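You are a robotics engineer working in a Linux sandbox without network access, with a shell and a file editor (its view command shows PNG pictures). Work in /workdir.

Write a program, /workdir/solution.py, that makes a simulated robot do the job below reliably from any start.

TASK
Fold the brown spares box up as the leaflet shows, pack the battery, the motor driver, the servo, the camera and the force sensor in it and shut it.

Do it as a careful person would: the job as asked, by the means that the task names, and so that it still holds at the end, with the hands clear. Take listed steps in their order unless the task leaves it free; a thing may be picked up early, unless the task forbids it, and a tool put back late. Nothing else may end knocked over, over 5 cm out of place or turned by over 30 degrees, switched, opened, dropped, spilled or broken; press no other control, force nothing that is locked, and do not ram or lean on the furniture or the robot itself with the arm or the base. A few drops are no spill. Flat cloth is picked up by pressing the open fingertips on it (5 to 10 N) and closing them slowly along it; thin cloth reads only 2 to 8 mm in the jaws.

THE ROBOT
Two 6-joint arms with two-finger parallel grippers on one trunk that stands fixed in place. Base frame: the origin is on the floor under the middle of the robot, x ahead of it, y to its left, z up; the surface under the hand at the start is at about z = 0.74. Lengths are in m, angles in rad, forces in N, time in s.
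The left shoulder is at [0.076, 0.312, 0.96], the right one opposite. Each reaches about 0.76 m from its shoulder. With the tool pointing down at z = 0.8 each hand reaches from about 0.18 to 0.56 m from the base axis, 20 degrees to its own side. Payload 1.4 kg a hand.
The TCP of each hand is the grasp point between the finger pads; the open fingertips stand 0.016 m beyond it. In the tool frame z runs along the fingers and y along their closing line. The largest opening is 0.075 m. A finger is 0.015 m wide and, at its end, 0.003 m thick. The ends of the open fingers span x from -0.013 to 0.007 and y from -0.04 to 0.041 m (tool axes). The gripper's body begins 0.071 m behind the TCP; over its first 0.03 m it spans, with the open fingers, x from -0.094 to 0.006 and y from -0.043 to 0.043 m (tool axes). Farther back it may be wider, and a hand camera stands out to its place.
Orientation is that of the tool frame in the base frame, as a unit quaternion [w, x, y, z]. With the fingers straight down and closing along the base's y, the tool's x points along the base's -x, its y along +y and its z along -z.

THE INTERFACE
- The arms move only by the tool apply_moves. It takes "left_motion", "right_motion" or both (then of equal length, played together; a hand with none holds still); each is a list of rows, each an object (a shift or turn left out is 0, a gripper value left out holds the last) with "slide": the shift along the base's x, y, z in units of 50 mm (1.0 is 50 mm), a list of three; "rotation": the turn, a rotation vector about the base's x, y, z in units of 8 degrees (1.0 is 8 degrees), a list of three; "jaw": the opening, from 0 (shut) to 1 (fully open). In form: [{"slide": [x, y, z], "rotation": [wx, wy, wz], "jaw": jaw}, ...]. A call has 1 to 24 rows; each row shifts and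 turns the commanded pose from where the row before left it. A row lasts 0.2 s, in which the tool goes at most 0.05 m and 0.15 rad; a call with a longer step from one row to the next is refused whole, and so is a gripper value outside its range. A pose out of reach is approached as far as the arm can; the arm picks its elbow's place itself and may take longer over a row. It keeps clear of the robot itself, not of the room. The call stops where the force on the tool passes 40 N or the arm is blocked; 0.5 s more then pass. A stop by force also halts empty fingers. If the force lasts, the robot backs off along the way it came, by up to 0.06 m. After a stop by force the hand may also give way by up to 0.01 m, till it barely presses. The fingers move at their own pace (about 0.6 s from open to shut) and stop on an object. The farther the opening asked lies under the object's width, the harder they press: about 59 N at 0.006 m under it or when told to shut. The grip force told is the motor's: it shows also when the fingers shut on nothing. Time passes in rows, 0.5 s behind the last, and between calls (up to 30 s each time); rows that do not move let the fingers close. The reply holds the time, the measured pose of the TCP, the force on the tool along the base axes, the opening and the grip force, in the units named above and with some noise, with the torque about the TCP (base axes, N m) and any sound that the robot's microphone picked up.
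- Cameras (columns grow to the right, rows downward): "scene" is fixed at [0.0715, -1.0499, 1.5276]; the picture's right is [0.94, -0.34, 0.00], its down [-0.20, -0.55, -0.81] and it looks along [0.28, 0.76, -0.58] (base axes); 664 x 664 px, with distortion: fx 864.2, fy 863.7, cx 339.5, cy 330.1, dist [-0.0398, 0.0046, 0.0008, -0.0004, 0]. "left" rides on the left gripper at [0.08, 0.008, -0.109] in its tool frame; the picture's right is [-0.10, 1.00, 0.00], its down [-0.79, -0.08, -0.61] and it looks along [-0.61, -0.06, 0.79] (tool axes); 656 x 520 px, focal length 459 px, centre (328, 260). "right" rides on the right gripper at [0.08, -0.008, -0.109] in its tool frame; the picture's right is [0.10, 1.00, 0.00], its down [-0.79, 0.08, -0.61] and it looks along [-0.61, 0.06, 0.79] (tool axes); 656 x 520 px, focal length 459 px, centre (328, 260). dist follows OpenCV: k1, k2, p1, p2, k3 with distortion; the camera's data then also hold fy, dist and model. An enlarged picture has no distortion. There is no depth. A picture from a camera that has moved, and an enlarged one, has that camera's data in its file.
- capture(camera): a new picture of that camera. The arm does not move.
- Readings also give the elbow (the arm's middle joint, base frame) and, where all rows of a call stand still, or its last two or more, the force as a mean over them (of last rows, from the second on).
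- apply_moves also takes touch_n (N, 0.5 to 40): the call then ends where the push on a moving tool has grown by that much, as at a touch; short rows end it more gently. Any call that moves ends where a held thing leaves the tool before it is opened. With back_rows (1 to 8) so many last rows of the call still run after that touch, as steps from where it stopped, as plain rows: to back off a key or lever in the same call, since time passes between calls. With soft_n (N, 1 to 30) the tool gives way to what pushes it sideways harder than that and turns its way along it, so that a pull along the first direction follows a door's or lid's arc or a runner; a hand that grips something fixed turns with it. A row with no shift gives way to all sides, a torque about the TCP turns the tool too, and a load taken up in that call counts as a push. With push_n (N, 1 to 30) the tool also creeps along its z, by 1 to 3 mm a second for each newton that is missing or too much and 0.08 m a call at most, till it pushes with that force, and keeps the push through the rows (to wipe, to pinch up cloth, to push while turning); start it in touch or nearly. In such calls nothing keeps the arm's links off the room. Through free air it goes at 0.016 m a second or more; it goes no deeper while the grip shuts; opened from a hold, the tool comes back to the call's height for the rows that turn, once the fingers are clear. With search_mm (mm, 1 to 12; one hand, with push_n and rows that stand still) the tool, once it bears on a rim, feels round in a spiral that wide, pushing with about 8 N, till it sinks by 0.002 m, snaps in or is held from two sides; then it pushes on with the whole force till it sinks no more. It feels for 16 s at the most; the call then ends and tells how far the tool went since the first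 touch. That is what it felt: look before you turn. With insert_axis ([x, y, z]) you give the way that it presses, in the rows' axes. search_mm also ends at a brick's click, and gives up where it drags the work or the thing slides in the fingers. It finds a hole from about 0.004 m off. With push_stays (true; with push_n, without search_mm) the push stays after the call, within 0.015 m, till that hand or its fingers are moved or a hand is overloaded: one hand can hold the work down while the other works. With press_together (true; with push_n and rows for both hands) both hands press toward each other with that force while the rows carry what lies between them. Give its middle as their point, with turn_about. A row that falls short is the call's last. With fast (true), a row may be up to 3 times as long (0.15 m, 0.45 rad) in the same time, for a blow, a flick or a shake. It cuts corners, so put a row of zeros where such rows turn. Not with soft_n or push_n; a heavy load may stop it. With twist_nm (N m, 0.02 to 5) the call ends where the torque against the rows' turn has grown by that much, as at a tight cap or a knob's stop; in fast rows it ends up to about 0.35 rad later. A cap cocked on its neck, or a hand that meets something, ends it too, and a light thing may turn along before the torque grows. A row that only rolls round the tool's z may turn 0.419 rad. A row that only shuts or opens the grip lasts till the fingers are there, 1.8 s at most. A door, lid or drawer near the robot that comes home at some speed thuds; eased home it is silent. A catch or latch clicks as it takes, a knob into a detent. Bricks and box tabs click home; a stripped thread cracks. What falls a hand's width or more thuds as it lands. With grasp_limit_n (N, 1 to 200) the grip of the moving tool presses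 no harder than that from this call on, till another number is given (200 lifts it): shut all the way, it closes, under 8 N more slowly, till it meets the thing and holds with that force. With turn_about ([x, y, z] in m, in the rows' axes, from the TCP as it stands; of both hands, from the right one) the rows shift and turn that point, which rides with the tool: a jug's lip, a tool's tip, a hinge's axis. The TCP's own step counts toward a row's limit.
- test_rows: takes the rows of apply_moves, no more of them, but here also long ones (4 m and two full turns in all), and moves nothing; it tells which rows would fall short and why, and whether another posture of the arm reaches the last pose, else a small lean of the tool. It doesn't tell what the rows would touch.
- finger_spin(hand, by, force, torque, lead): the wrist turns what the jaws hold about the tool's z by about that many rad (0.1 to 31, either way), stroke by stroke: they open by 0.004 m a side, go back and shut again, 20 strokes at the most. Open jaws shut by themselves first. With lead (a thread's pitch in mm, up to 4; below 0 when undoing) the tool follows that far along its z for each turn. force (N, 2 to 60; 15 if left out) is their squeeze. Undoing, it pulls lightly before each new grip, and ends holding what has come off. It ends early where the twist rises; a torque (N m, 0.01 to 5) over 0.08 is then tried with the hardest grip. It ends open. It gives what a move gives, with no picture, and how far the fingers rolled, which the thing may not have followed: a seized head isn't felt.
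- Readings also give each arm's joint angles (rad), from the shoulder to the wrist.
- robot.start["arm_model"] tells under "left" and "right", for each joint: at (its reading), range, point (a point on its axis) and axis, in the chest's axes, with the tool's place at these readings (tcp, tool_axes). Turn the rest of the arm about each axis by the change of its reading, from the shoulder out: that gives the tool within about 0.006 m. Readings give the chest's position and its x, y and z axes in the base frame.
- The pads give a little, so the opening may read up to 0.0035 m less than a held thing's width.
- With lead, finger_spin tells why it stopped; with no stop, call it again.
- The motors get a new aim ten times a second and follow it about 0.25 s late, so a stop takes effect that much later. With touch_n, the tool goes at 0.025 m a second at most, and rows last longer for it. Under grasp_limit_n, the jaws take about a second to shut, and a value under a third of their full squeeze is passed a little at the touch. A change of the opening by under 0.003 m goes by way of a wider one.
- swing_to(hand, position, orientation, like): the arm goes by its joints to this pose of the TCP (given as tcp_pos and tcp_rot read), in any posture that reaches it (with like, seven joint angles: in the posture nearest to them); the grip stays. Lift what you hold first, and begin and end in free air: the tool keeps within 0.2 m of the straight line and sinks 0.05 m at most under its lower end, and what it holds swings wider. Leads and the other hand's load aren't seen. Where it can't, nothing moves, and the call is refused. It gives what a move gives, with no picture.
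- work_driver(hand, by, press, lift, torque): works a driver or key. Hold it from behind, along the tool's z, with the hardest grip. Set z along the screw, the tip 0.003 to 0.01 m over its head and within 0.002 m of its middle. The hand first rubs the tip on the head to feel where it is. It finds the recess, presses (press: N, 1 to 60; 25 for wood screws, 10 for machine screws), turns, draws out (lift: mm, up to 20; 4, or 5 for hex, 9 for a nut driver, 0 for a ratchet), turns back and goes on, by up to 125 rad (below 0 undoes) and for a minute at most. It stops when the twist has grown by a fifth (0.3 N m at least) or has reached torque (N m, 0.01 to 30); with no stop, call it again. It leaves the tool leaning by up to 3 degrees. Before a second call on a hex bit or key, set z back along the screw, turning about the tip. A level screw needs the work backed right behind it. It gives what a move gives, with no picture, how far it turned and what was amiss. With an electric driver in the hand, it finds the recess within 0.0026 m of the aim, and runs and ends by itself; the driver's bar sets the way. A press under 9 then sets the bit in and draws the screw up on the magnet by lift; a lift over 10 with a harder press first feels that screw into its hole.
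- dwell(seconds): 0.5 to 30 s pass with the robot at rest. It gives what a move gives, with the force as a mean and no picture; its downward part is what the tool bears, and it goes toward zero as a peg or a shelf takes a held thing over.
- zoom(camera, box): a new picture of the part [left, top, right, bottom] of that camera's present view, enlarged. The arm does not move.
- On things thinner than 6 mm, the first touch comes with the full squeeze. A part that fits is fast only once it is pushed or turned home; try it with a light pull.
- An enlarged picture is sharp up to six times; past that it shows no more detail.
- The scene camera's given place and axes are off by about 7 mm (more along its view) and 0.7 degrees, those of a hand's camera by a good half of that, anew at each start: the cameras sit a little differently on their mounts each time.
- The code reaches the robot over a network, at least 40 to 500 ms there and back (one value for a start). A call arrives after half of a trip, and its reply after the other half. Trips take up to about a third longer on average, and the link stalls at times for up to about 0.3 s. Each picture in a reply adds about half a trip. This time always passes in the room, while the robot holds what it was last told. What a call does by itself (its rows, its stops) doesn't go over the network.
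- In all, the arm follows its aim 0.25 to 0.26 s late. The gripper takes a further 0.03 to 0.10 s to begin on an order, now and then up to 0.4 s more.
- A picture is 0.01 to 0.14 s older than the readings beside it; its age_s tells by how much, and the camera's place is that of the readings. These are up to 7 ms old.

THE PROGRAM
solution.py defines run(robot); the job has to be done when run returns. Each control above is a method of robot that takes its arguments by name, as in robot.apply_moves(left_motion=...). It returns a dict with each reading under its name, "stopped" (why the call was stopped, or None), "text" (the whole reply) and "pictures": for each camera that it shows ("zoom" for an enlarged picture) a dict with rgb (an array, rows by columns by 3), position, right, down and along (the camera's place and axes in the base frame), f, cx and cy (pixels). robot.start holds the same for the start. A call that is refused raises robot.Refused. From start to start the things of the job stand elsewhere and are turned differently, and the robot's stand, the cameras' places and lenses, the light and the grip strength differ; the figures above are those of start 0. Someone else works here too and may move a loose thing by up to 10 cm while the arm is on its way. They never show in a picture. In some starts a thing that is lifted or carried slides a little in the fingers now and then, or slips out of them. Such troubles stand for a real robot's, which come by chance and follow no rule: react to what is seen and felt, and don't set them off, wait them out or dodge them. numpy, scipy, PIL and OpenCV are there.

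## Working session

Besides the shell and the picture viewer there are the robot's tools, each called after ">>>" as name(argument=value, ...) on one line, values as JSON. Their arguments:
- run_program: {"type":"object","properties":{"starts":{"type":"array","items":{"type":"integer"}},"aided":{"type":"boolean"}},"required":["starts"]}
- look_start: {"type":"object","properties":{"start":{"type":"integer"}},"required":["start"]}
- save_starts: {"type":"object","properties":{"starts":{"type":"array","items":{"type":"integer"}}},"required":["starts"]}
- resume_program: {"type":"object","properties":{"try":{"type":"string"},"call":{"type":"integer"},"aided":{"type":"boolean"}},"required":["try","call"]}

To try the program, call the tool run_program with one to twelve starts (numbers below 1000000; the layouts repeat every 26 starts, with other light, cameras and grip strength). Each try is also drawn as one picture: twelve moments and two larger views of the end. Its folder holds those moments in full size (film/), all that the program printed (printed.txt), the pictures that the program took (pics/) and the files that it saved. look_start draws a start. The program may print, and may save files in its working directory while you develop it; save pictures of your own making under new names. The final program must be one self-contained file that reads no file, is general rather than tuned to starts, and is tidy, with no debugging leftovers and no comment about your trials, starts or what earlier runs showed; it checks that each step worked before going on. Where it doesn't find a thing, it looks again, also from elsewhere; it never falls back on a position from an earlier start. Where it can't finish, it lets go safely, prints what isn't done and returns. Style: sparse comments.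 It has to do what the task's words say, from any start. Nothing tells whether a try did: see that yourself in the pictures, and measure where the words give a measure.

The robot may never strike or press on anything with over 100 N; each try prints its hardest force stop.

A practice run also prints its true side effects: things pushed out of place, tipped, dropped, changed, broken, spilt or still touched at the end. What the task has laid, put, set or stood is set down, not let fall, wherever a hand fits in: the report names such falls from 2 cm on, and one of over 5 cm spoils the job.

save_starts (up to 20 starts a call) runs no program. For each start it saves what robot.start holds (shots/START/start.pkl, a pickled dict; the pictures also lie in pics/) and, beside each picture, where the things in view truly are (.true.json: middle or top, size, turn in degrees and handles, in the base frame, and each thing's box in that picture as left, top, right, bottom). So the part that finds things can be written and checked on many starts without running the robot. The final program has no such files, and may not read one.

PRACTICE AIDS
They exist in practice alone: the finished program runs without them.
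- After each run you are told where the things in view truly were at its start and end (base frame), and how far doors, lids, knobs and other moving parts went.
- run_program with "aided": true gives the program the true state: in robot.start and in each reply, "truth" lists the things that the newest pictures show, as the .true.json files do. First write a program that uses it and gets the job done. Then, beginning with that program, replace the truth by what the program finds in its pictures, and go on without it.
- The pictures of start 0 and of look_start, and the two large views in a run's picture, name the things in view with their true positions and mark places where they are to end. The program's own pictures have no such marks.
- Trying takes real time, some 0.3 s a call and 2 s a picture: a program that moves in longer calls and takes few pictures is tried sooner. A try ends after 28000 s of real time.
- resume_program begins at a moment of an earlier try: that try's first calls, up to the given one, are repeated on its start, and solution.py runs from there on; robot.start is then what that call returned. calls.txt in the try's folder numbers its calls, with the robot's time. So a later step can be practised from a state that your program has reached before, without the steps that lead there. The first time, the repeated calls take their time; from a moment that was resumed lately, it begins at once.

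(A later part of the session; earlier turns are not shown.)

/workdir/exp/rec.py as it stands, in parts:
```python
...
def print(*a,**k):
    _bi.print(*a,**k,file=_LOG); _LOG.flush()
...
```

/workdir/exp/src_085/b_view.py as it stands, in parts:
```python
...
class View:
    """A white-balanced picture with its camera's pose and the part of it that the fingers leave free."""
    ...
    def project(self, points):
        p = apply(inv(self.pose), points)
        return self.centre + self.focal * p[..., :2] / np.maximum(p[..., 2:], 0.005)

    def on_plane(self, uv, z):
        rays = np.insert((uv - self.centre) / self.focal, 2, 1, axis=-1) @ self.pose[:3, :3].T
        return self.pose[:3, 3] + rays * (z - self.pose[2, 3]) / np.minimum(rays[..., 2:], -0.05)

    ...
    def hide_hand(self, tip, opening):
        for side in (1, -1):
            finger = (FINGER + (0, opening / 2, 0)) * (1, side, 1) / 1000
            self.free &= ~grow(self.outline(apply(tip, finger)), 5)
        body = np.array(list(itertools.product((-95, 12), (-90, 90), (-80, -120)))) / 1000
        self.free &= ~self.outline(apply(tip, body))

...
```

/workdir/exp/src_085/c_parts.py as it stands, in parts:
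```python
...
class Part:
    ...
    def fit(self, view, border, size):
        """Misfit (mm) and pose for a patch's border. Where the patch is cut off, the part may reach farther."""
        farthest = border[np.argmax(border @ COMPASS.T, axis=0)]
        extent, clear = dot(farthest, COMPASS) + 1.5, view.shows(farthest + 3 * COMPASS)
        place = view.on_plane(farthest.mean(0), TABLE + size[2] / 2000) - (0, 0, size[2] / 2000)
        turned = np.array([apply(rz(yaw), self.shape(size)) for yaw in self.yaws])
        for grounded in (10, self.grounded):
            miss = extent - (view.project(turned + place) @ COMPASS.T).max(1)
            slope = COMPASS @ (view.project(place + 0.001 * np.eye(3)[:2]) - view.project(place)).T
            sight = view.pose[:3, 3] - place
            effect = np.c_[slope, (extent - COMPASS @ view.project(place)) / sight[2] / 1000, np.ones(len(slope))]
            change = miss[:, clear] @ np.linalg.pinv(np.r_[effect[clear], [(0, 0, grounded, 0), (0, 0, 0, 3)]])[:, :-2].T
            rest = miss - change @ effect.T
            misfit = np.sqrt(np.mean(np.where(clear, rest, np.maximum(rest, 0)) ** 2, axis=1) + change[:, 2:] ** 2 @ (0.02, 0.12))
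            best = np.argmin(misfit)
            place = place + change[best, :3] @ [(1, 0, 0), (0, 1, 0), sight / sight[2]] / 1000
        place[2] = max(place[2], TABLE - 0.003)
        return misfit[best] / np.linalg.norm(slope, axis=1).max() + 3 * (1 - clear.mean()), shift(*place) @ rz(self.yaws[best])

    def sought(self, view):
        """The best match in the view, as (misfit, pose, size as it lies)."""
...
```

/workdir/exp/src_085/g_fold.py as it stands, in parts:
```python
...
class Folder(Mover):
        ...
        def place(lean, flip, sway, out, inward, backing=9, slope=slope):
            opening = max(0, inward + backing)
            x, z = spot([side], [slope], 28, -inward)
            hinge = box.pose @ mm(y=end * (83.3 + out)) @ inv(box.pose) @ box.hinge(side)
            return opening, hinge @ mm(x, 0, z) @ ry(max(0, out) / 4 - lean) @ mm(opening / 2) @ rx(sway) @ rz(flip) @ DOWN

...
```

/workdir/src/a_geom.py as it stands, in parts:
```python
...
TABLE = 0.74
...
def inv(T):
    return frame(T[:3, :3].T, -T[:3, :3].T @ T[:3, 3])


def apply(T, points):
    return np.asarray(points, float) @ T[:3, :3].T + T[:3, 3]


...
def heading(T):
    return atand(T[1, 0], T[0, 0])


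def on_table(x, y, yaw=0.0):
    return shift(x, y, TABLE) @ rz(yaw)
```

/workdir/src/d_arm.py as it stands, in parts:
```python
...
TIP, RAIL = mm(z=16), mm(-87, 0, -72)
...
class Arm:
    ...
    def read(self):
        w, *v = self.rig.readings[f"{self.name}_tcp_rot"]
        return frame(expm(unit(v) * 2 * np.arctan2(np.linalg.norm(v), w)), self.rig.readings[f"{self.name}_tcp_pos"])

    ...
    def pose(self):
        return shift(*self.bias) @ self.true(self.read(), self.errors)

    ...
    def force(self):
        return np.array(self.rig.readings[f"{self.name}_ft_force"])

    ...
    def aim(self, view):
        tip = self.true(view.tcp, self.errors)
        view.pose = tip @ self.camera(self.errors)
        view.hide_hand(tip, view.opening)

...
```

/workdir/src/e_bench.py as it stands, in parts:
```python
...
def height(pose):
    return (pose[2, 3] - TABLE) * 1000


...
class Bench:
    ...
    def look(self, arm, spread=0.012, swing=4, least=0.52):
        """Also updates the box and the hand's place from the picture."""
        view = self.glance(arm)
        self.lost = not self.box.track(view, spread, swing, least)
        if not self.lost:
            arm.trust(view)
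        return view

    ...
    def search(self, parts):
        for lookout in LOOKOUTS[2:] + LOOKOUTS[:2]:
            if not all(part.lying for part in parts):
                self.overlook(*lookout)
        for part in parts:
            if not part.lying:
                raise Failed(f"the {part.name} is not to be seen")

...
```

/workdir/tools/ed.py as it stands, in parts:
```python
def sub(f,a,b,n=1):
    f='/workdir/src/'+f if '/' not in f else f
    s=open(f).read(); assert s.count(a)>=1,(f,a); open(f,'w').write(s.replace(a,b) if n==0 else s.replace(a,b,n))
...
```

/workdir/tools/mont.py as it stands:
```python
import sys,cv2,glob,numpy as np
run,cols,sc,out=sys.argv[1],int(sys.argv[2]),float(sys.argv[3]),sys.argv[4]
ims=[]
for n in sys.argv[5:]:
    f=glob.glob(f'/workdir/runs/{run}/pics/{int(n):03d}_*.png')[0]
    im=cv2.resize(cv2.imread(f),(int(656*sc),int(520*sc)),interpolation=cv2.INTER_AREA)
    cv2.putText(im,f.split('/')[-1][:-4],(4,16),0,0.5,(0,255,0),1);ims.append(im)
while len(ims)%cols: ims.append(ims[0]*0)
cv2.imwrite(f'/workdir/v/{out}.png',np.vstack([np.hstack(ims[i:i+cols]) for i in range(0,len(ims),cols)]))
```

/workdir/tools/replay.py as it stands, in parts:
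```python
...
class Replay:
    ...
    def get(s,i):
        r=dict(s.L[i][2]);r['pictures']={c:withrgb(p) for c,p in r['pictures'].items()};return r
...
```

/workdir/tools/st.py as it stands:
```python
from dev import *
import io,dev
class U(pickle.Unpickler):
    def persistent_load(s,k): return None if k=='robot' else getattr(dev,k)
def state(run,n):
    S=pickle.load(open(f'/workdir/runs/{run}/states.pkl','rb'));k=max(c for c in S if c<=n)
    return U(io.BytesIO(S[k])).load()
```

View /workdir/v/a.png

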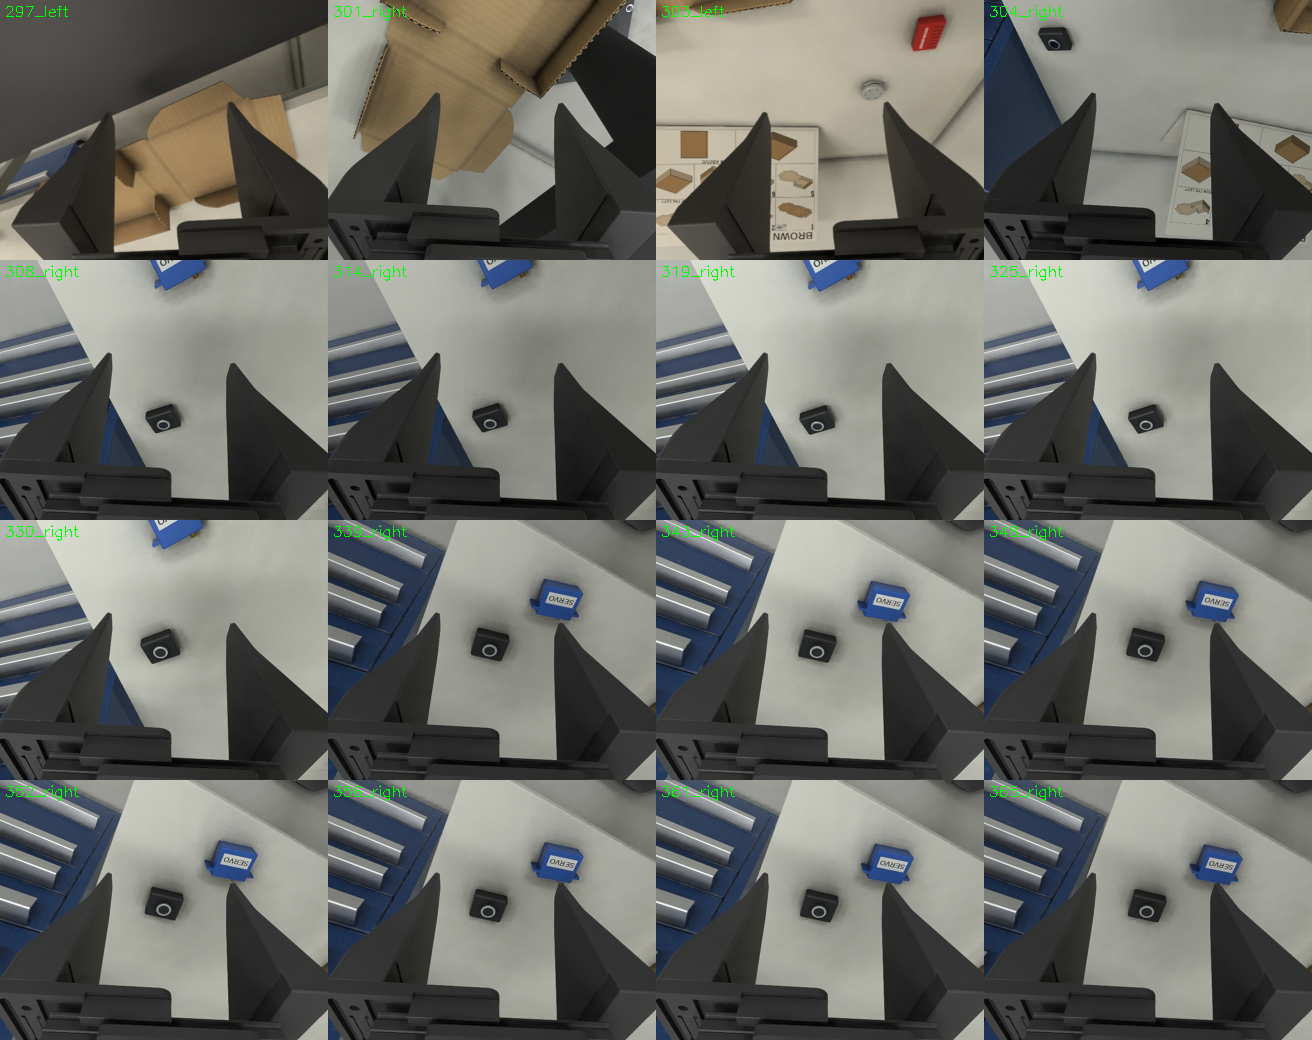

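View /workdir/v/b.png

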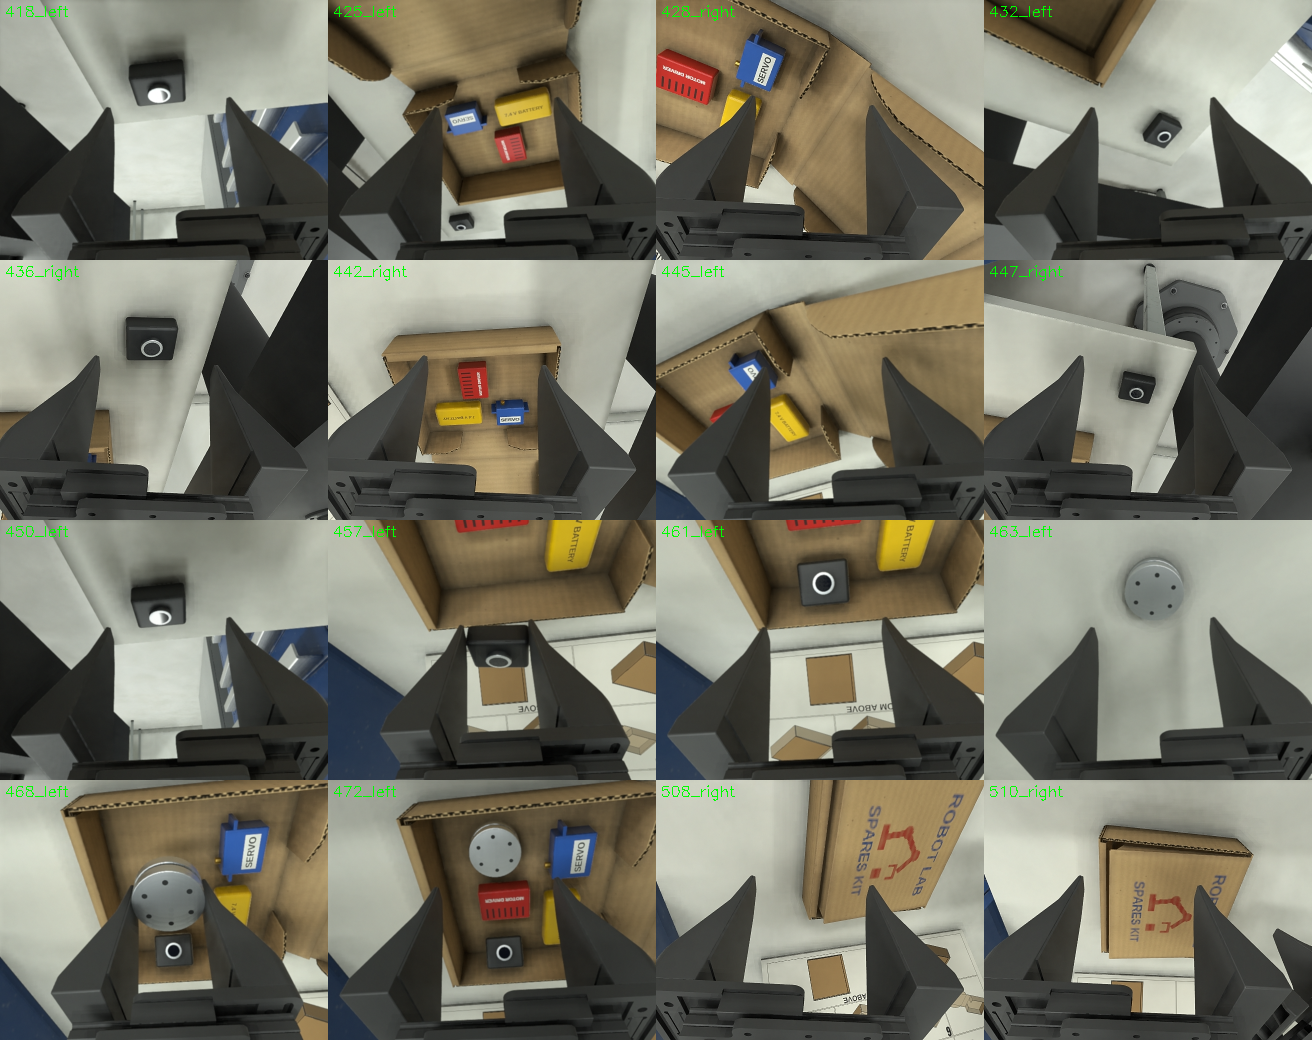

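```bash
cd /workdir; cat tools/replay.py; cat src/b_view.py; sed -n '/    def track/,/^    def [a-z_]*(self/p' src/c_box.py; sed -n '/    def fit/,/^    def [a-z_]*(self/p' src/c_box.py; cat runs/086_start80/pics/297_left.json
```

```text
from dev import *
class Replay:
    class Refused(Exception): pass
    def __init__(s,d):
        s.L=loaddir(d);s.i=0;s.start=s.get(0)
    def get(s,i):
        r=dict(s.L[i][2]);r['pictures']={c:withrgb(p) for c,p in r['pictures'].items()};return r
    def __getattr__(s,name):
        def f(**kw):
            if s.L[s.i+1][0]!=name:
                if name=='apply_moves': return s.get(max(j for j in range(s.i+1) if s.L[j][0]==name))
                while s.L[s.i+1][0]!=name: s.i+=1
            s.i+=1;return s.get(s.i)
        return f
def viewat(run,n):
    from st import state
    b=state(run,n);R=Replay('runs/'+run);R.i=n-1;b.rig.robot=R
    return b,getattr(b,R.L[n][1]['camera']).view()
# Pictures

FINGER = np.array([(7, 0, 1), (7, 3, 1), (-6, 0, 1), (-6, 3, 1), (7, 22, -55), (7, 22, -95), (7, 0, -95), (-62, 0, -95)])


def sample(image, uv):
    flat = (np.reshape(uv, (len(uv), -1, 2)) - 0.5).astype(np.float32)
    return cv2.remap(image, flat, None, cv2.INTER_LINEAR).reshape(np.shape(uv)[:-1] + image.shape[2:])


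def blur(image, sigma):
    return cv2.GaussianBlur(image.astype(np.float32), (0, 0), sigma)


def grow(mask, radius):
    disc = cv2.getStructuringElement(cv2.MORPH_ELLIPSE, (2 * abs(radius) + 1,) * 2)
    return (cv2.dilate if radius > 0 else cv2.erode)(mask.astype(np.uint8), disc) > 0


class View:
    """A white-balanced picture with its camera's pose and the part of it that the fingers leave free."""

    def __init__(self, picture):
        rgb = np.ascontiguousarray(picture["rgb"], np.uint8)
        self.focal = np.array([picture["f"], picture.get("fy", picture["f"])], float)
        self.centre = np.array([picture["cx"], picture["cy"]], float)
        if picture.get("dist") is not None:
            lens = np.r_[np.c_[np.diag(self.focal), self.centre], [[0, 0, 1]]]
            rgb = cv2.undistort(rgb, lens, np.array(picture["dist"], float))
        u, _, v = np.linalg.svd(np.c_[picture["right"], picture["down"], picture["along"]])
        self.pose = frame(u @ v, picture["position"])
        rgb = blur(rgb, 0.8) + 1
        level = rgb.mean(2)
        grey = (np.ptp(rgb, axis=2) < 0.2 * level) & (level > 70) & (level < 245)
        cast = np.median(rgb[grey] / level[grey, None], axis=0) if grey.sum() > 2000 else 1
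        self.rgb = (rgb / cast).astype(np.float32)
        red, green, blue = np.moveaxis(self.rgb, 2, 0)
        self.level = self.rgb.mean(2)
        self.warmth = red - blue
        self.hue = (green - blue) / np.maximum(self.warmth, 1)
        self.tint = self.warmth / self.level
        self.brown = (self.tint > 0.25) & (self.tint < 0.95) & (self.hue > 0.35) & (self.hue < 0.76) & (self.warmth > 14)
        self.free = np.zeros(level.shape, bool)
        self.free[3:-3, 3:-3] = True

    def project(self, points):
        p = apply(inv(self.pose), points)
        return self.centre + self.focal * p[..., :2] / np.maximum(p[..., 2:], 0.005)

    def on_plane(self, uv, z):
        rays = np.insert((uv - self.centre) / self.focal, 2, 1, axis=-1) @ self.pose[:3, :3].T
        return self.pose[:3, 3] + rays * (z - self.pose[2, 3]) / np.minimum(rays[..., 2:], -0.05)

    def shows(self, uv):
        return sample(self.free.astype(np.float32), uv) > 0.99

    def outline(self, points, hull=True):
        corners = np.clip((self.project(points) - 0.5) * 8, -1e6, 1e6).astype(np.int32)
        return cv2.fillPoly(np.zeros(self.free.shape, np.uint8), [cv2.convexHull(corners) if hull else corners], 1, shift=3) > 0

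    def hide_hand(self, tip, opening):
        for side in (1, -1):
            finger = (FINGER + (0, opening / 2, 0)) * (1, side, 1) / 1000
            self.free &= ~grow(self.outline(apply(tip, finger)), 5)
        body = np.array(list(itertools.product((-95, 12), (-90, 90), (-80, -120)))) / 1000
        self.free &= ~self.outline(apply(tip, body))

    def hide(self, balls):
        covered = np.zeros(self.free.shape, np.uint8)
        for ball, depth in zip(balls, apply(inv(self.pose), balls[:, :3])[:, 2]):
            pixel = self.project(ball[:3])
            if depth > 0.03 and np.abs(pixel).max() < 3000:
                cv2.circle(covered, tuple(map(int, pixel)), int(self.focal[0] * (1.2 * ball[3] + 0.003) / depth), 1, -1)
        self.free &= covered == 0

    def fingertip(self, guess):
        """Pixel of the fingertip near the guess, or None where its ground is not plain and light."""
        left, top = int(guess[0]) - 45, int(guess[1]) - 45
        red = cv2.resize(self.rgb[top:top + 100, left:left + 90, 0], None, fx=4, fy=4, interpolation=cv2.INTER_CUBIC)
        dark, light = np.percentile(red[-40:], 10), np.percentile(red[:160], 30)
        _, parts = cv2.connectedComponents((red < (dark + light) / 2).astype(np.uint8))
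        if light < 1.6 * dark or not parts[-1].any():
            return None
        finger = parts == np.argmax(np.bincount(parts[-1])[1:]) + 1
        widths = finger.sum(1) / 4
        row = np.argmax(widths >= 2.5)
        if not 4 < row < 315 or not 23 < widths[row + 80] < 33 or not 8 < widths[row + 24] < 16:
            return None
        return np.array([left + (np.nonzero(finger[row:row + 8])[1].mean() + 0.5) / 4, top + row / 4])



def near_edge(views, farthest):
    """The x at which the bench begins: the line along which the pictures turn from dark to light, if there is one."""
    xs, scores = np.arange(0.16, farthest, 0.002), []
    for skew in (-0.04, -0.02, 0, 0.02, 0.04):
        grid = np.array([[(x + skew * y, y, TABLE) for y in np.arange(-0.3, 0.45, 0.01)] for x in xs])
        votes, seen = 0, 30
        for view in views:
            near, far = (view.project(grid + (side, 0, 0)) for side in (-0.005, 0.005))
            plain = view.shows(near) & view.shows(far) & (np.abs([sample(view.tint, uv) for uv in (near, far)]).max(0) < 0.2)
            votes += (plain & (sample(view.level, far) > 1.1 * sample(view.level, near))).sum(1)
            seen += plain.sum(1)
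        scores.append(np.convolve(votes / seen, np.ones(3) / 3, "same"))
    return xs[np.argmax(np.max(scores, axis=0))] if np.max(scores) > 0.35 else None


    def track(self, view, spread, swing, least):
        """Fits to the view, searching more widely if need be. Returns whether the fit is to be believed."""
        before, tries, suspects = (self.pose, view.pose, dict(self.angle), dict(self.doubt)), [], []
        for reach, turning, doubting in ((spread, swing, False), (max(spread, 0.05), max(swing, 12), False), (0.03, 8, True)):
            self.pose, view.pose, self.angle = before[0], before[1], dict(before[2])
            self.doubt = {name: 10 if doubting and name in suspects else doubt for name, doubt in before[3].items()}
            due, found = self.fit(view, reach, turning)
            score = found.sum() / (due.sum() + 5) - min(self.mismatch(view), 0.25)
            seen = found @ CARRIES >= np.maximum(6, 0.5 * due @ CARRIES)
            tries.append((score - 0.01 * len(tries), seen, view.ambiguous, self.pose, view.pose, self.angle, self.doubt))
            amiss = ((found < 0.5 * due - 5) | (score < 0.7)) & [before[3][name] > 0.5 for name in NAMES]
            suspects += itertools.compress(NAMES, amiss)
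            if score > 0.85 and not amiss.any():
                break
        score, seen, ambiguous, *state = max(tries, key=lambda entry: entry[0])
        view.score = score, len(tries)
        self.pose, view.pose, self.angle, self.doubt = state if score > least else before
        for name, shown in zip(NAMES, seen & (score > least)):
            if not shown:
                self.angle[name] = before[2][name]
            if shown and self.doubt[name] < 5 and not set(chain(name)[-1 - ("ear" in name):]) & set(ambiguous):
                self.unseen.discard(name)
            else:
                self.doubt[name] = before[3][name]
        return score > least

    def refine(self, view, sigma, moved, reaches, among=None):
    def fit(self, view, spread=0.02, swing=6, camera=(0.002, 0.4), reaches=(12, 8, 5, 4, 3, 3)):
        """Fits box and camera to the view. Returns, for each panel, how many edge points were due and found."""
        if spread > 0.004:
            self.search_pose(view, spread, swing)
        doubts = np.array([self.doubt[name] for name in NAMES])
        sigma = np.r_[[camera[0]] * 3, np.radians([camera[1]] * 3), spread, spread, np.radians(np.r_[swing, doubts])]
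        moved, view.ambiguous = np.zeros(len(sigma)), []
        if doubts.max() > 2.5:
            self.refine(view, sigma, moved, reaches[:3], self.sure())
            taken = np.zeros(view.free.shape, np.float32)
            for _, _, uv, normal, _, kind in zip(*self.edges(view, among=self.sure())):
                ends = [tuple(map(int, uv + side * normal[::-1] * (1, -1))) for side in (-7, 7)]
                cv2.line(taken, *ends, int(kind == OUTLINE), 7)
            view.ambiguous = [name for name in NAMES if self.doubt[name] > 2.5 and not self.search_angle(view, name, taken)]
        due, found, view.covariance = self.refine(view, sigma, moved, reaches)
        for name, doubt in zip(NAMES, np.degrees(np.sqrt(np.diag(view.covariance)[9:]))):
            self.doubt[name] = min(self.doubt[name], max(doubt, 1.0))
        return due, found

    def mismatch(self, view):
{"position": [0.0933, 0.2277, 1.0204], "right": [0.435, 0.8991, 0.0485], "down": [0.7107, -0.3759, 0.5948], "along": [0.553, -0.2243, -0.8025], "f": 459.0, "cx": 328.0, "cy": 260.0, "age_s": 0.038}
```

```bash
cd /workdir; ./mk main; cat > /tmp/t.py <<'E'
import sys,re,glob,json; sys.path.insert(0,'tools')
from st import *
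from replay import *
np.set_printoptions(precision=1,suppress=True,linewidth=200)
d=json.load(open('runs/086_start80/pics/297_left.json'));d['rgb']=cv2.imread('runs/086_start80/pics/297_left.png')[...,::-1]
j=state('085_start73',300)
for n in ('293_left','295_left','297_left'):
    d=json.load(open(f'runs/086_start80/pics/{n}.json'));d['rgb']=cv2.imread(f'runs/086_start80/pics/{n}.png')[...,::-1]
    v=View(d);v.hide_hand(v.pose@inv(j.left.mount)@TIP,75)
    m,p,s=j.parts[3].sought(v);print(n,m,None if p is None else p[:3,3]*1000)
for f in sorted(glob.glob('runs/085_*/log.txt'))[:int(sys.argv[1])]:
    run=f.split('/')[1];lines=open(f,errors='ignore').read().split('\n');R=Replay('runs/'+run)
    for i,l in enumerate(lines):
        if l.startswith('packed'):
            n=int(re.search(r'#(\d+)',lines[i-1])[1])
            b=state(run,n);R.i=n-1;b.rig.robot=R;arm=getattr(b,R.L[n][1]['camera']);arm.rows=[]
            b.mishaps=[]
            T={t['name']:t for t in R.L[n][2]['truth']}
            view=b.look(arm)
            if 'brown spares box' not in T: continue
            tb=T['brown spares box'];TB=on_table(*tb['centre'][:2],tb['yaw'])
            out=[]
            v2=View(R.get(n)['pictures'][arm.name]);v2.arm,v2.tcp,v2.opening=arm,view.tcp,view.opening;arm.aim(v2);v2.pose=view.pose
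            for p in view.parts:
                if p.name not in T: out.append(p.name+'?');continue
                t=apply(inv(TB),T[p.name]['centre'])[:2]*1000
                e=(inv(b.box.pose)@p.pose)[:3,3]*1000
                m,P,s=p.sought(v2);e2=(inv(b.box.pose)@P)[:3,3]*1000
                if abs(t).max()<80: out.append(f"{p.name[:3]} {t[0]:.0f},{t[1]:.0f} e{e[0]-t[0]:.0f},{e[1]-t[1]:.0f},z{e[2]:.0f} c{e2[0]-t[0]:.0f},{e2[1]-t[1]:.0f}")
            print(run[9:],n,'L' if b.lost else '',' | '.join(out))
E
timeout 500 ./py /tmp/t.py 8
```

```text
293_left 6.540725787369155 [393.8 310.8 737.5]
295_left 6.193909617661236 [286.7 297.2 740.7]
297_left 7.487902299421631 [278.7 339.1 737. ]
46 393  bat 34,34 e0,0,z4 c-0,0
46 405  bat 34,34 e-1,-3,z3 c0,-2 | mot 2,-22 e-1,-3,z6 c0,-2
46 431  bat 34,34 e1,2,z9 c0,1 | mot 2,-22 e-2,1,z9 c-3,0 | ser -37,31 e10,-2,z-0 c10,-2
46 443  bat 34,34 e3,1,z0 c3,3 | mot 2,-22 e-1,-2,z5 c-1,0 | cam 46,-23 e7,-2,z-3 c6,0
46 472  bat 34,34 e7,3,z3 c4,2 | mot 2,-22 e2,2,z8 c-1,1 | ser -37,31 e6,2,z-0 c3,1 | cam 46,-23 e22,2,z-3 c18,0 | for -50,-27 e6,2,z0 c3,1
67 357  bat 32,35 e-0,-1,z3 c-0,-0
67 369  mot 4,-31 e-0,-3,z8 c1,-2
67 381  bat 32,35 e4,1,z6 c3,-0 | mot 4,-31 e2,1,z8 c0,-1 | ser -37,32 e12,4,z-3 c10,2
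67 392  bat 32,35 e11,6,z-2 c5,3 | cam 53,-21 e13,1,z-2 c12,0
67 403  bat 33,36 e1,2,z5 c1,2 | cam 47,-27 e7,1,z-2 c7,1
67 415  bat 33,36 e7,-0,z5 c7,1 | mot 4,-31 e2,-2,z8 c1,-1 | ser -35,33 e21,10,z-3 c20,11
68 400  bat 36,34 e-1,-1,z5 c-2,0
68 412  bat 36,34 e1,1,z6 c1,2 | mot 10,-24 e-3,-0,z9 c-3,1
68 424  bat 36,34 e4,2,z6 c1,0 | ser -44,37 e9,4,z-3 c6,2
68 435  cam 58,-23 e8,2,z-0 c8,2
68 446  bat 35,35 e-0,1,z5 c-1,2 | mot 10,-25 e-0,0,z5 c-1,1 | cam 50,-28 e6,1,z-2 c5,2
68 458  mot 10,-25 e2,2,z9 c-1,2 | ser -45,36 e6,8,z-3 c3,8 | cam 50,-28 e13,1,z-1 c9,1 | for -50,-21 e5,1,z0 c1,1
69 414  bat 33,34 e0,-1,z2 c-0,0
69 426  mot 2,-28 e-1,-3,z7 c0,-2
69 439  bat 33,34 e3,6,z6 c2,5 | ser -40,39 e4,5,z4 c3,4
69 454  bat 33,34 e9,6,z-3 c9,6 | cam 53,-25 e3,0,z1 c3,0
69 466  bat 33,34 e5,0,z4 c1,1 | mot 2,-28 e4,-0,z7 c-0,1 | ser -40,39 e10,2,z-0 c6,3 | cam 53,-25 e13,-1,z-2 c7,0 | for -51,-26 e6,-1,z0 c1,0
70 337  bat 35,36 e-1,-0,z4 c-1,1
70 360  bat 35,36 e1,-0,z1 c2,1 | mot 1,-17 e1,0,z6 c2,1
70 372  bat 35,36 e3,2,z6 c1,0 | ser -40,35 e9,4,z-3 c6,2
70 383  bat 35,36 e7,4,z-3 c7,5 | cam 49,-27 e2,-1,z1 c2,0
70 396  mot 1,-17 e-0,0,z8 c-2,1 | ser -40,35 e4,4,z-1 c2,5 | cam 49,-27 e6,-0,z1 c4,0 | for -55,-22 e4,1,z0 c2,1
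71 329  bat 36,36 e1,-0,z3 c1,-0
71 341  mot 2,-22 e2,1,z5 c2,1
71 353  bat 36,36 e5,2,z7 c2,-0 | ser -48,36 e10,0,z-2 c6,-2
71 364  bat 36,36 e2,1,z6 c1,1 | cam 48,-27 e5,-0,z-0 c4,0
71 376  bat 36,36 e7,1,z3 c3,1 | mot 2,-22 e3,0,z6 c-1,1 | ser -48,36 e8,2,z-2 c4,2 | cam 48,-27 e13,-0,z-3 c8,-0 | for -51,-26 e5,0,z0 c2,0
72 382  bat 35,35 e0,-1,z5 c-0,-0
72 394  mot 3,-23 e1,0,z7 c2,1
72 406  ser -45,42 e3,1,z6 c3,-0
72 418  bat 35,35 e9,4,z-3 c8,4 | cam 53,-26 e3,-1,z2 c2,-1
72 430  mot 3,-23 e2,1,z8 c-1,0 | ser -45,42 e6,1,z7 c3,0 | cam 53,-26 e10,0,z2 c6,-1 | for -49,-28 e5,1,z0 c2,1
```

```bash
cd /workdir; cat > /tmp/t.py <<'E'
import sys,re,glob,json; sys.path.insert(0,'tools')
from st import *
np.set_printoptions(precision=1,suppress=True,linewidth=200)
j=state('085_start73',300)
def V(run,n,op=75):
    f=glob.glob(f'runs/{run}/pics/{n:03d}_*.png')[0]
    d=json.load(open(f[:-3]+'json'));d['rgb']=cv2.imread(f)[...,::-1]
    v=View(d);a=j.left if 'left' in f else j.right
    if 'scene' not in f: v.hide_hand(v.pose@inv(a.mount)@TIP,op)
    return v
c=j.parts[3]
for n,op in ((418,75),(436,75),(450,75),(461,75),(468,44),(472,75)):
    v=V('086_start87',n,op);c.pose=on_table(0.425,-0.05) if n>455 else on_table(0.234,-0.226)
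    m,p,s=c.sought(v);print(n,round(m,2),None if p is None else (p[:3,3]*1000,heading(p),s))
c.pose=on_table(0.563,-0.426)
for f in sorted(glob.glob('runs/086_start80/pics/*t.png')):
    n=int(f.split('/')[-1][:3])
    if 255<n<310:
        m,p,s=c.sought(V('086_start80',n));print(n,round(m,2),None if p is None else (p[:3,3]*1000,heading(p),s))
E
./py /tmp/t.py;  ./py tools/mont.py 086_start80 3 0.55 a 275 281 293 295 297 301; sed -n 255,275p runs/086_start80/calls.txt
```

```text
418 1.27 (array([ 239.5, -228.2,  746.6]), np.float64(178.0), (42, 36, 13.5))
436 0.47 (array([ 230.5, -222.7,  737. ]), np.float64(176.0), (42, 36, 13.5))
450 1.19 (array([ 237.3, -227. ,  748.3]), np.float64(-1.9999999999999918), (42, 36, 13.5))
461 2.15 (array([444.1, -62.3, 764.9]), np.float64(90.0), (42, 36, 13.5))
468 1.46 (array([442.8, -64.7, 747.1]), np.float64(88.0), (42, 13.5, 36))
472 1.39 (array([443.4, -64.2, 746.3]), np.float64(86.0), (42, 13.5, 36))
257 5.48 (array([286.1, 107.6, 739.7]), np.float64(114.00000000000001), (42, 36, 13.5))
260 12.99 (array([550.1, 298.7, 740.1]), np.float64(76.0), (42, 13.5, 36))
265 6.56 (array([517.8, 225. , 776. ]), np.float64(88.0), (42, 13.5, 36))
270 2.53 (array([300.5, 134.4, 739.1]), np.float64(80.0), (42, 13.5, 36))
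273 5.2 (array([582.6, 363.7, 740. ]), np.float64(-105.99999999999999), (42, 36, 13.5))
275 7.08 (array([494.3, 272.3, 763.4]), np.float64(90.0), (42, 13.5, 36))
281 5.27 (array([535.2, 442.6, 743.3]), np.float64(170.0), (42, 36, 13.5))
293 6.54 (array([393.8, 310.8, 737.5]), np.float64(52.0), (42, 13.5, 36))
295 6.19 (array([286.7, 297.2, 740.7]), np.float64(64.0), (42, 13.5, 36))
297 7.49 (array([278.7, 339.1, 737. ]), np.float64(174.0), (42, 13.5, 36))
301 8.6 (array([365. , 154.9, 737. ]), np.float64(80.0), (42, 13.5, 36))
303 inf None
304 0.73 (array([ 548.4, -413.9,  737. ]), np.float64(98.0), (42, 36, 13.5))
308 0.7 (array([ 560.3, -419.5,  737. ]), np.float64(98.0), (42, 36, 13.5))
255 631.9 s capture
256 637.1 s apply_moves
257 637.3 s capture
258 637.7 s capture
259 647.0 s apply_moves
260 650.4 s apply_moves
261 655.6 s apply_moves
262 655.8 s capture
263 663.0 s apply_moves
264 666.3 s apply_moves
265 669.6 s apply_moves
266 674.9 s apply_moves
267 675.1 s capture
268 682.4 s apply_moves
269 685.8 s apply_moves
270 689.2 s apply_moves
271 694.4 s apply_moves
272 694.6 s capture
273 701.2 s apply_moves
274 704.5 s apply_moves
275 707.8 s apply_moves
```

View /workdir/v/a.png

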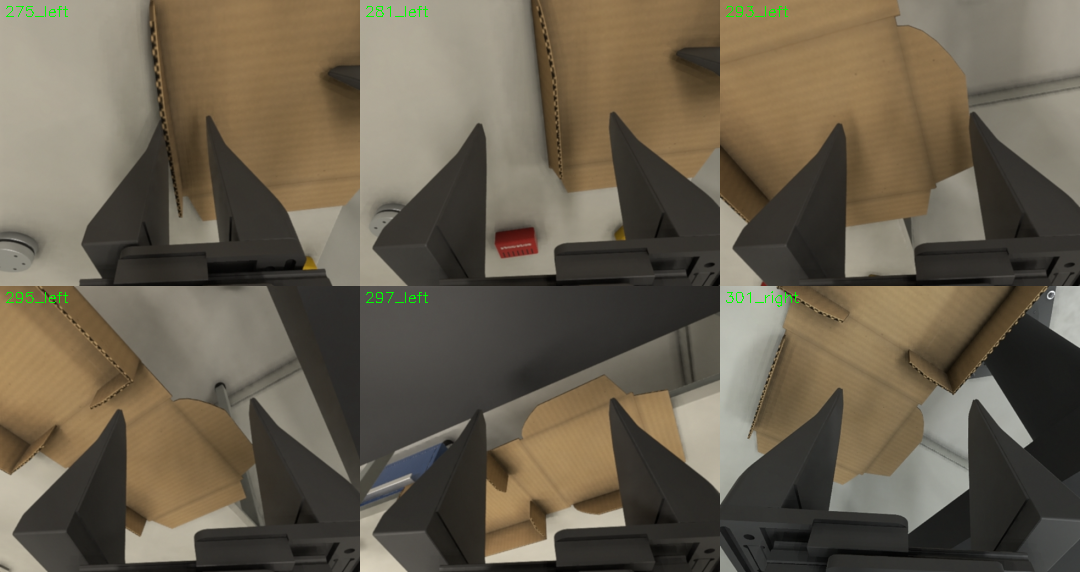

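```bash
cd /workdir; cat > /tmp/t.py <<'E'
import sys,re,glob,json; sys.path.insert(0,'tools')
from st import *
import collections
Z=collections.defaultdict(list)
for f in sorted(glob.glob('runs/08[345]_*/log.txt')):
    run=f.split('/')[1];lines=open(f,errors='ignore').read().split('\n')
    S=pickle.load(open(f'/workdir/runs/{run}/states.pkl','rb'))
    for i,l in enumerate(lines):
        if l.startswith('pick'):
            n=next(int(m[1]) for k in range(i+1,i+5) if (m:=re.match(r'#(\d+)',lines[k])))
            b=U(io.BytesIO(S[n])).load();p=[p for p in b.parts if l.startswith('pick '+p.name)][0]
            a=b.left if ' left ' in l else b.right
            Z[p.name].append((round(height(p.pose)),round(a.force[2])))
for k,v in Z.items(): print(k,' '.join(f'{z}:{F}' for z,F in sorted(v)))
E
./py /tmp/t.py; sed -n 372,420p runs/086_start87/calls.txt | tr '\n' ';'; grep -a -c "jaws missed" runs/08[0-5]_*/log.txt | grep -v :0
```

```text
battery -3:1 -3:2 -3:5 -3:5 -3:5 -3:5 -3:5 -3:6 -3:6 -3:6 -3:6 -3:6 -3:7 -3:7 -3:7 -3:7 -3:7 -3:8 -3:9 -3:10 -3:10 -3:13 -3:14 -3:17 -3:17 -2:6 -2:6 -2:6 -2:6 -2:8 -2:8 -2:9 -1:3 -1:4 -1:5 -1:5 -1:6 -1:7 -1:7 -1:8 -1:8 -1:11 -1:14 0:5 0:5 0:5 0:5 0:5 0:6 0:6 0:7 1:1 1:1 1:2 1:2 1:2 1:2 1:3 1:4 1:5 1:5 1:8 2:6
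motor driver -3:5 -2:2 -2:4 -2:4 -2:4 -2:5 -2:8 -2:14 -1:2 -1:2 -1:2 -1:4 -1:4 -1:5 -1:5 -1:5 -1:5 -1:6 -1:8 -1:8 0:1 0:1 0:1 0:1 0:2 0:2 0:4 0:4 0:4 0:5 0:5 0:5 0:6 0:6 0:6 0:6 0:6 1:0 1:1 1:1 1:1 1:1 1:1 1:1 1:2 1:2 1:2 1:2 1:6 1:7 1:10 1:12 2:0 2:1 2:2 2:2 2:3 2:4 2:5 3:0 3:2 3:4 4:11
servo -3:5 -3:9 -3:16 -3:17 -3:18 -3:24 -3:25 -3:26 -2:6 -2:7 -2:21 -1:3 -1:4 -1:5 -1:5 -1:5 -1:7 0:2 0:2 0:3 0:4 0:5 0:5 0:6 0:6 0:7 1:0 1:1 1:2 1:2 1:5 1:5 1:5 1:7 1:7 1:8 1:9 1:23 2:-1 2:-1 2:-1 2:-1 2:0 2:2 2:6 2:10 3:2 3:4 3:6 3:10 3:12
camera -3:3 -3:4 -3:6 -3:6 -3:8 -3:9 -3:9 -3:10 -3:11 -3:12 -3:16 -3:17 -3:28 -2:5 -2:5 -2:7 -2:8 -2:8 -2:10 -2:10 -2:12 -2:13 -2:14 -2:15 -2:17 -2:18 -2:28 -1:6 -1:9 -1:10 -1:13 -1:17 -1:20 -1:20 0:3 0:5 0:6 0:10 0:10 0:16 1:2 1:16 2:2 4:1 9:7
force sensor 0:0 0:1 0:1 0:1 0:1 0:1 0:1 0:1 0:1 0:1 0:1 0:2 0:2 0:2 0:2 0:2 0:2 0:2 0:2 0:3 0:3 0:3 0:3 0:3 0:4 0:4 0:4 0:4 0:4 0:4 0:4 0:4 0:4 0:4 0:4 0:4 0:5 0:5 0:5 0:5 0:5 0:5 0:5 0:6 0:6 0:6 0:6 0:6 0:6 0:7 0:7 0:7 0:8 0:8 0:8 0:10
372 951.0 s apply_moves;373 952.8 s apply_moves;374 956.1 s apply_moves;375 956.1 s capture;376 964.4 s apply_moves;377 969.6 s apply_moves;378 969.6 s capture;379 978.1 s apply_moves;380 981.7 s apply_moves;381 984.7 s apply_moves;382 984.8 s capture;383 993.6 s apply_moves;384 998.9 s apply_moves;385 999.0 s capture;386 1002.2 s apply_moves;387 1005.8 s apply_moves;388 1006.6 s apply_moves;389 1007.4 s apply_moves;390 1010.3 s apply_moves;391 1010.4 s capture;392 1017.0 s apply_moves;393 1020.8 s apply_moves;394 1020.9 s capture;395 1027.3 s apply_moves;396 1027.4 s capture;397 1033.8 s apply_moves;398 1037.4 s apply_moves;399 1037.5 s capture;400 1041.0 s apply_moves;401 1043.0 s apply_moves;402 1044.4 s apply_moves;403 1048.2 s apply_moves;404 1051.2 s apply_moves;405 1051.3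 s capture;406 1054.8 s apply_moves;407 1057.2 s apply_moves;408 1058.6 s apply_moves;409 1058.7 s capture;410 1063.4 s apply_moves;411 1063.5 s capture;412 1065.9 s apply_moves;413 1067.7 s apply_moves;414 1069.1 s apply_moves;415 1074.6 s apply_moves;416 1074.7 s capture;417 1078.1 s apply_moves;418 1080.5 s apply_moves;419 1081.5 s apply_moves;420 1081.7 s capture;runs/084_start41/log.txt:1
runs/084_start72/log.txt:1
```

```bash
cd /workdir; cat > /tmp/e.py <<'E'
import sys; sys.path.insert(0,'tools')
from ed import *
sub('c_parts.py','''        place[2] = max(place[2], TABLE - 0.003)
''','''        place = view.on_plane(view.project(place), np.clip(place[2], TABLE - 0.002, TABLE + 0.004))
''')
E
python3 /tmp/e.py; ./mk main; cat > /tmp/t.py <<'E'
import sys,re,glob,json; sys.path.insert(0,'tools')
from st import *
from replay import *
np.set_printoptions(precision=1,suppress=True,linewidth=200)
for f in sorted(glob.glob('runs/085_*/log.txt'))[int(sys.argv[1])::2]:
    run=f.split('/')[1];lines=open(f,errors='ignore').read().split('\n');R=Replay('runs/'+run)
    for i,l in enumerate(lines):
        if l.startswith('pick'): last=l[5:8]
        if l.startswith('packed'):
            n=int(re.search(r'#(\d+)',lines[i-1])[1])
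            b=state(run,n);R.i=n-1;b.rig.robot=R;arm=getattr(b,R.L[n][1]['camera']);arm.rows=[]
            b.mishaps=[]
            T={t['name']:t for t in R.L[n][2]['truth']}
            view=b.look(arm)
            if 'brown spares box' not in T: continue
            tb=T['brown spares box'];TB=on_table(*tb['centre'][:2],tb['yaw'])
            out=[]
            v2=View(R.get(n)['pictures'][arm.name]);v2.arm,v2.tcp,v2.opening=arm,view.tcp,view.opening;arm.aim(v2);v2.pose=view.pose
            for p in b.parts:
                if p.name not in T: continue
                t=apply(inv(TB),T[p.name]['centre'])[:2]*1000
                m,P,s=p.sought(v2)
                if abs(t).max()>80: continue
                if m>3.2:
                    if p.name[:3]==last: out.append(f'{last.upper()} unseen {m:.1f}')
                    continue
                e2=apply(inv(b.box.pose),v2.on_plane(v2.project(P[:3,3]),TABLE+0.003))*1000
                out.append(f"{p.name[:3].upper() if p.name[:3]==last else p.name[:3]} m{m:.1f}{'' if s==p.flat else 'S'} {e2[0]-t[0]:.0f},{e2[1]-t[1]:.0f}")
            print(run[9:],n,'L' if b.lost else '',' | '.join(out))
E
(timeout 500 ./py /tmp/t.py 0 > /tmp/o0 & timeout 500 ./py /tmp/t.py 1 > /tmp/o1; wait); cat /tmp/o0 /tmp/o1
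```

```text
46 393  BAT m0.4 -0,0
46 405  bat m1.8 -0,-2 | MOT m0.4 0,-2
46 431  bat m0.6 3,1 | mot m0.5 -0,-1 | SER m1.4 3,-2
46 443  bat m1.7 1,2 | mot m1.8 -1,0 | CAM m0.9 1,0
46 472  bat m1.7 2,1 | mot m0.6 2,1 | ser m1.0 1,-0 | cam m1.0 7,1 | FOR m0.7 2,1
67 357  BAT m0.4 -1,-0
67 369  MOT m1.7 1,-4
67 381  bat m0.5 2,-0 | mot m0.5 2,-1 | SER m1.4 5,2
67 392  bat m1.6 3,1 | mot m2.5 5,1 | CAM m1.3 5,-0
67 403  bat m1.1 1,1 | mot m1.9 1,-0 | CAM m1.2 3,0
67 415  bat m1.4 5,0 | mot m1.4 5,-1 | ser m1.7 9,7 | cam m2.2 13,0 | FOR m2.4 2,0
69 414  BAT m0.5 -1,0
69 426  MOT m1.6 0,-3
69 439  bat m1.6 2,5 | SER m1.5 3,2
69 454  bat m1.8 3,3 | mot m2.2 1,0 | CAM m0.4 -0,0
69 466  bat m1.7 -1,1 | mot m0.4 0,1 | ser m1.0 4,1 | cam m0.8 1,1 | FOR m0.7 0,0
71 329  BAT m1.4 1,-0
71 341  bat m1.9 3,0 | MOT m0.5 2,-0
71 353  bat m0.4 2,-0 | SER m1.0 3,-2
71 364  bat m0.9 1,1 | mot m2.1 1,-0 | CAM m0.8 1,-0
71 376  bat m1.7 2,1 | mot m0.5 1,0 | ser m1.0 3,1 | cam m1.2 3,0 | FOR m0.7 1,1
73 359  BAT m1.3 -2,0
73 373  bat m0.4 1,2 | MOT m0.4 1,0
73 385  bat m0.4 1,0 | SER m1.0 3,2
73 396  bat m1.6 -0,2 | mot m2.0 1,-0 | CAM m1.0 2,1
73 409  bat m1.8 1,1 | mot m0.5 2,1 | ser m1.7 3,6 | cam m1.3 7,0 | FOR m1.1 1,1
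75 352  BAT m1.9 5,1
75 378  bat m2.2 -2,-4 | MOT m0.6 -1,-2
75 390  bat m0.4 1,-1 | SER m1.1 3,1
75 401  bat m1.6 1,1 | mot m2.2 2,-1 | CAM m0.8 2,-1
75 413  bat m1.9 1,-1 | mot m0.5 1,-0 | ser m1.9 2,4 | cam m0.8 4,-1 | FOR m0.7 0,0
68 400  BAT m0.4 -2,0
68 412  bat m0.5 1,2 | MOT m1.0 1,1
68 424  bat m0.3 0,0 | SER m1.0 2,1
68 435  bat m2.5 8,4 | mot m2.5 3,-0 | CAM m0.7 2,1
68 446  bat m1.2 -1,2 | mot m1.8 -1,1 | CAM m1.2 1,1
68 458  bat m1.8 -0,1 | mot m0.6 1,1 | ser m1.4 0,5 | cam m1.5 4,2 | FOR m0.6 1,1
70 337  BAT m0.3 -1,1
70 360  bat m1.9 2,1 | MOT m0.5 2,0
70 372  bat m0.4 1,0 | SER m0.9 3,2
70 383  bat m1.8 3,2 | mot m2.4 2,-1 | CAM m0.5 0,0
70 396  bat m1.8 1,1 | mot m0.5 1,1 | ser m1.0 -0,4 | cam m0.7 1,0 | FOR m0.5 0,1
72 382  BAT m0.4 -0,-0
72 394  bat m1.9 2,-0 | MOT m0.5 2,-0
72 406  bat m1.9 3,3 | SER m1.6 3,0
72 418  bat m1.8 3,1 | mot m1.9 1,0 | CAM m0.3 1,-1
72 430  bat m1.8 2,0 | mot m0.6 1,1 | ser m1.7 4,1 | cam m0.7 3,-1 | FOR m0.5 1,1
74 434  BAT m1.7 1,-0
74 446  bat m1.8 -1,-2 | MOT m0.4 -1,-1
74 458  bat m0.4 0,0 | SER m1.0 4,-2
74 469  bat m2.3 2,2 | mot m2.3 1,0 | CAM m0.3 -0,0
74 482  mot m0.4 1,1 | ser m1.1 3,-1 | cam m1.3 5,-0 | FOR m0.7 -0,2
76 390  BAT m0.5 -1,1
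76 406  bat m1.7 5,4 | MOT m1.8 1,1
76 418  bat m0.5 1,1 | mot m0.5 0,-1 | SER m1.8 3,1
76 432  bat m2.9 6,3 | mot m2.3 1,0 | CAM m0.4 -1,1
76 443  bat m1.8 1,1 | mot m0.6 1,1 | ser m1.8 2,5 | cam m0.7 3,1 | FOR m0.9 -0,1
```

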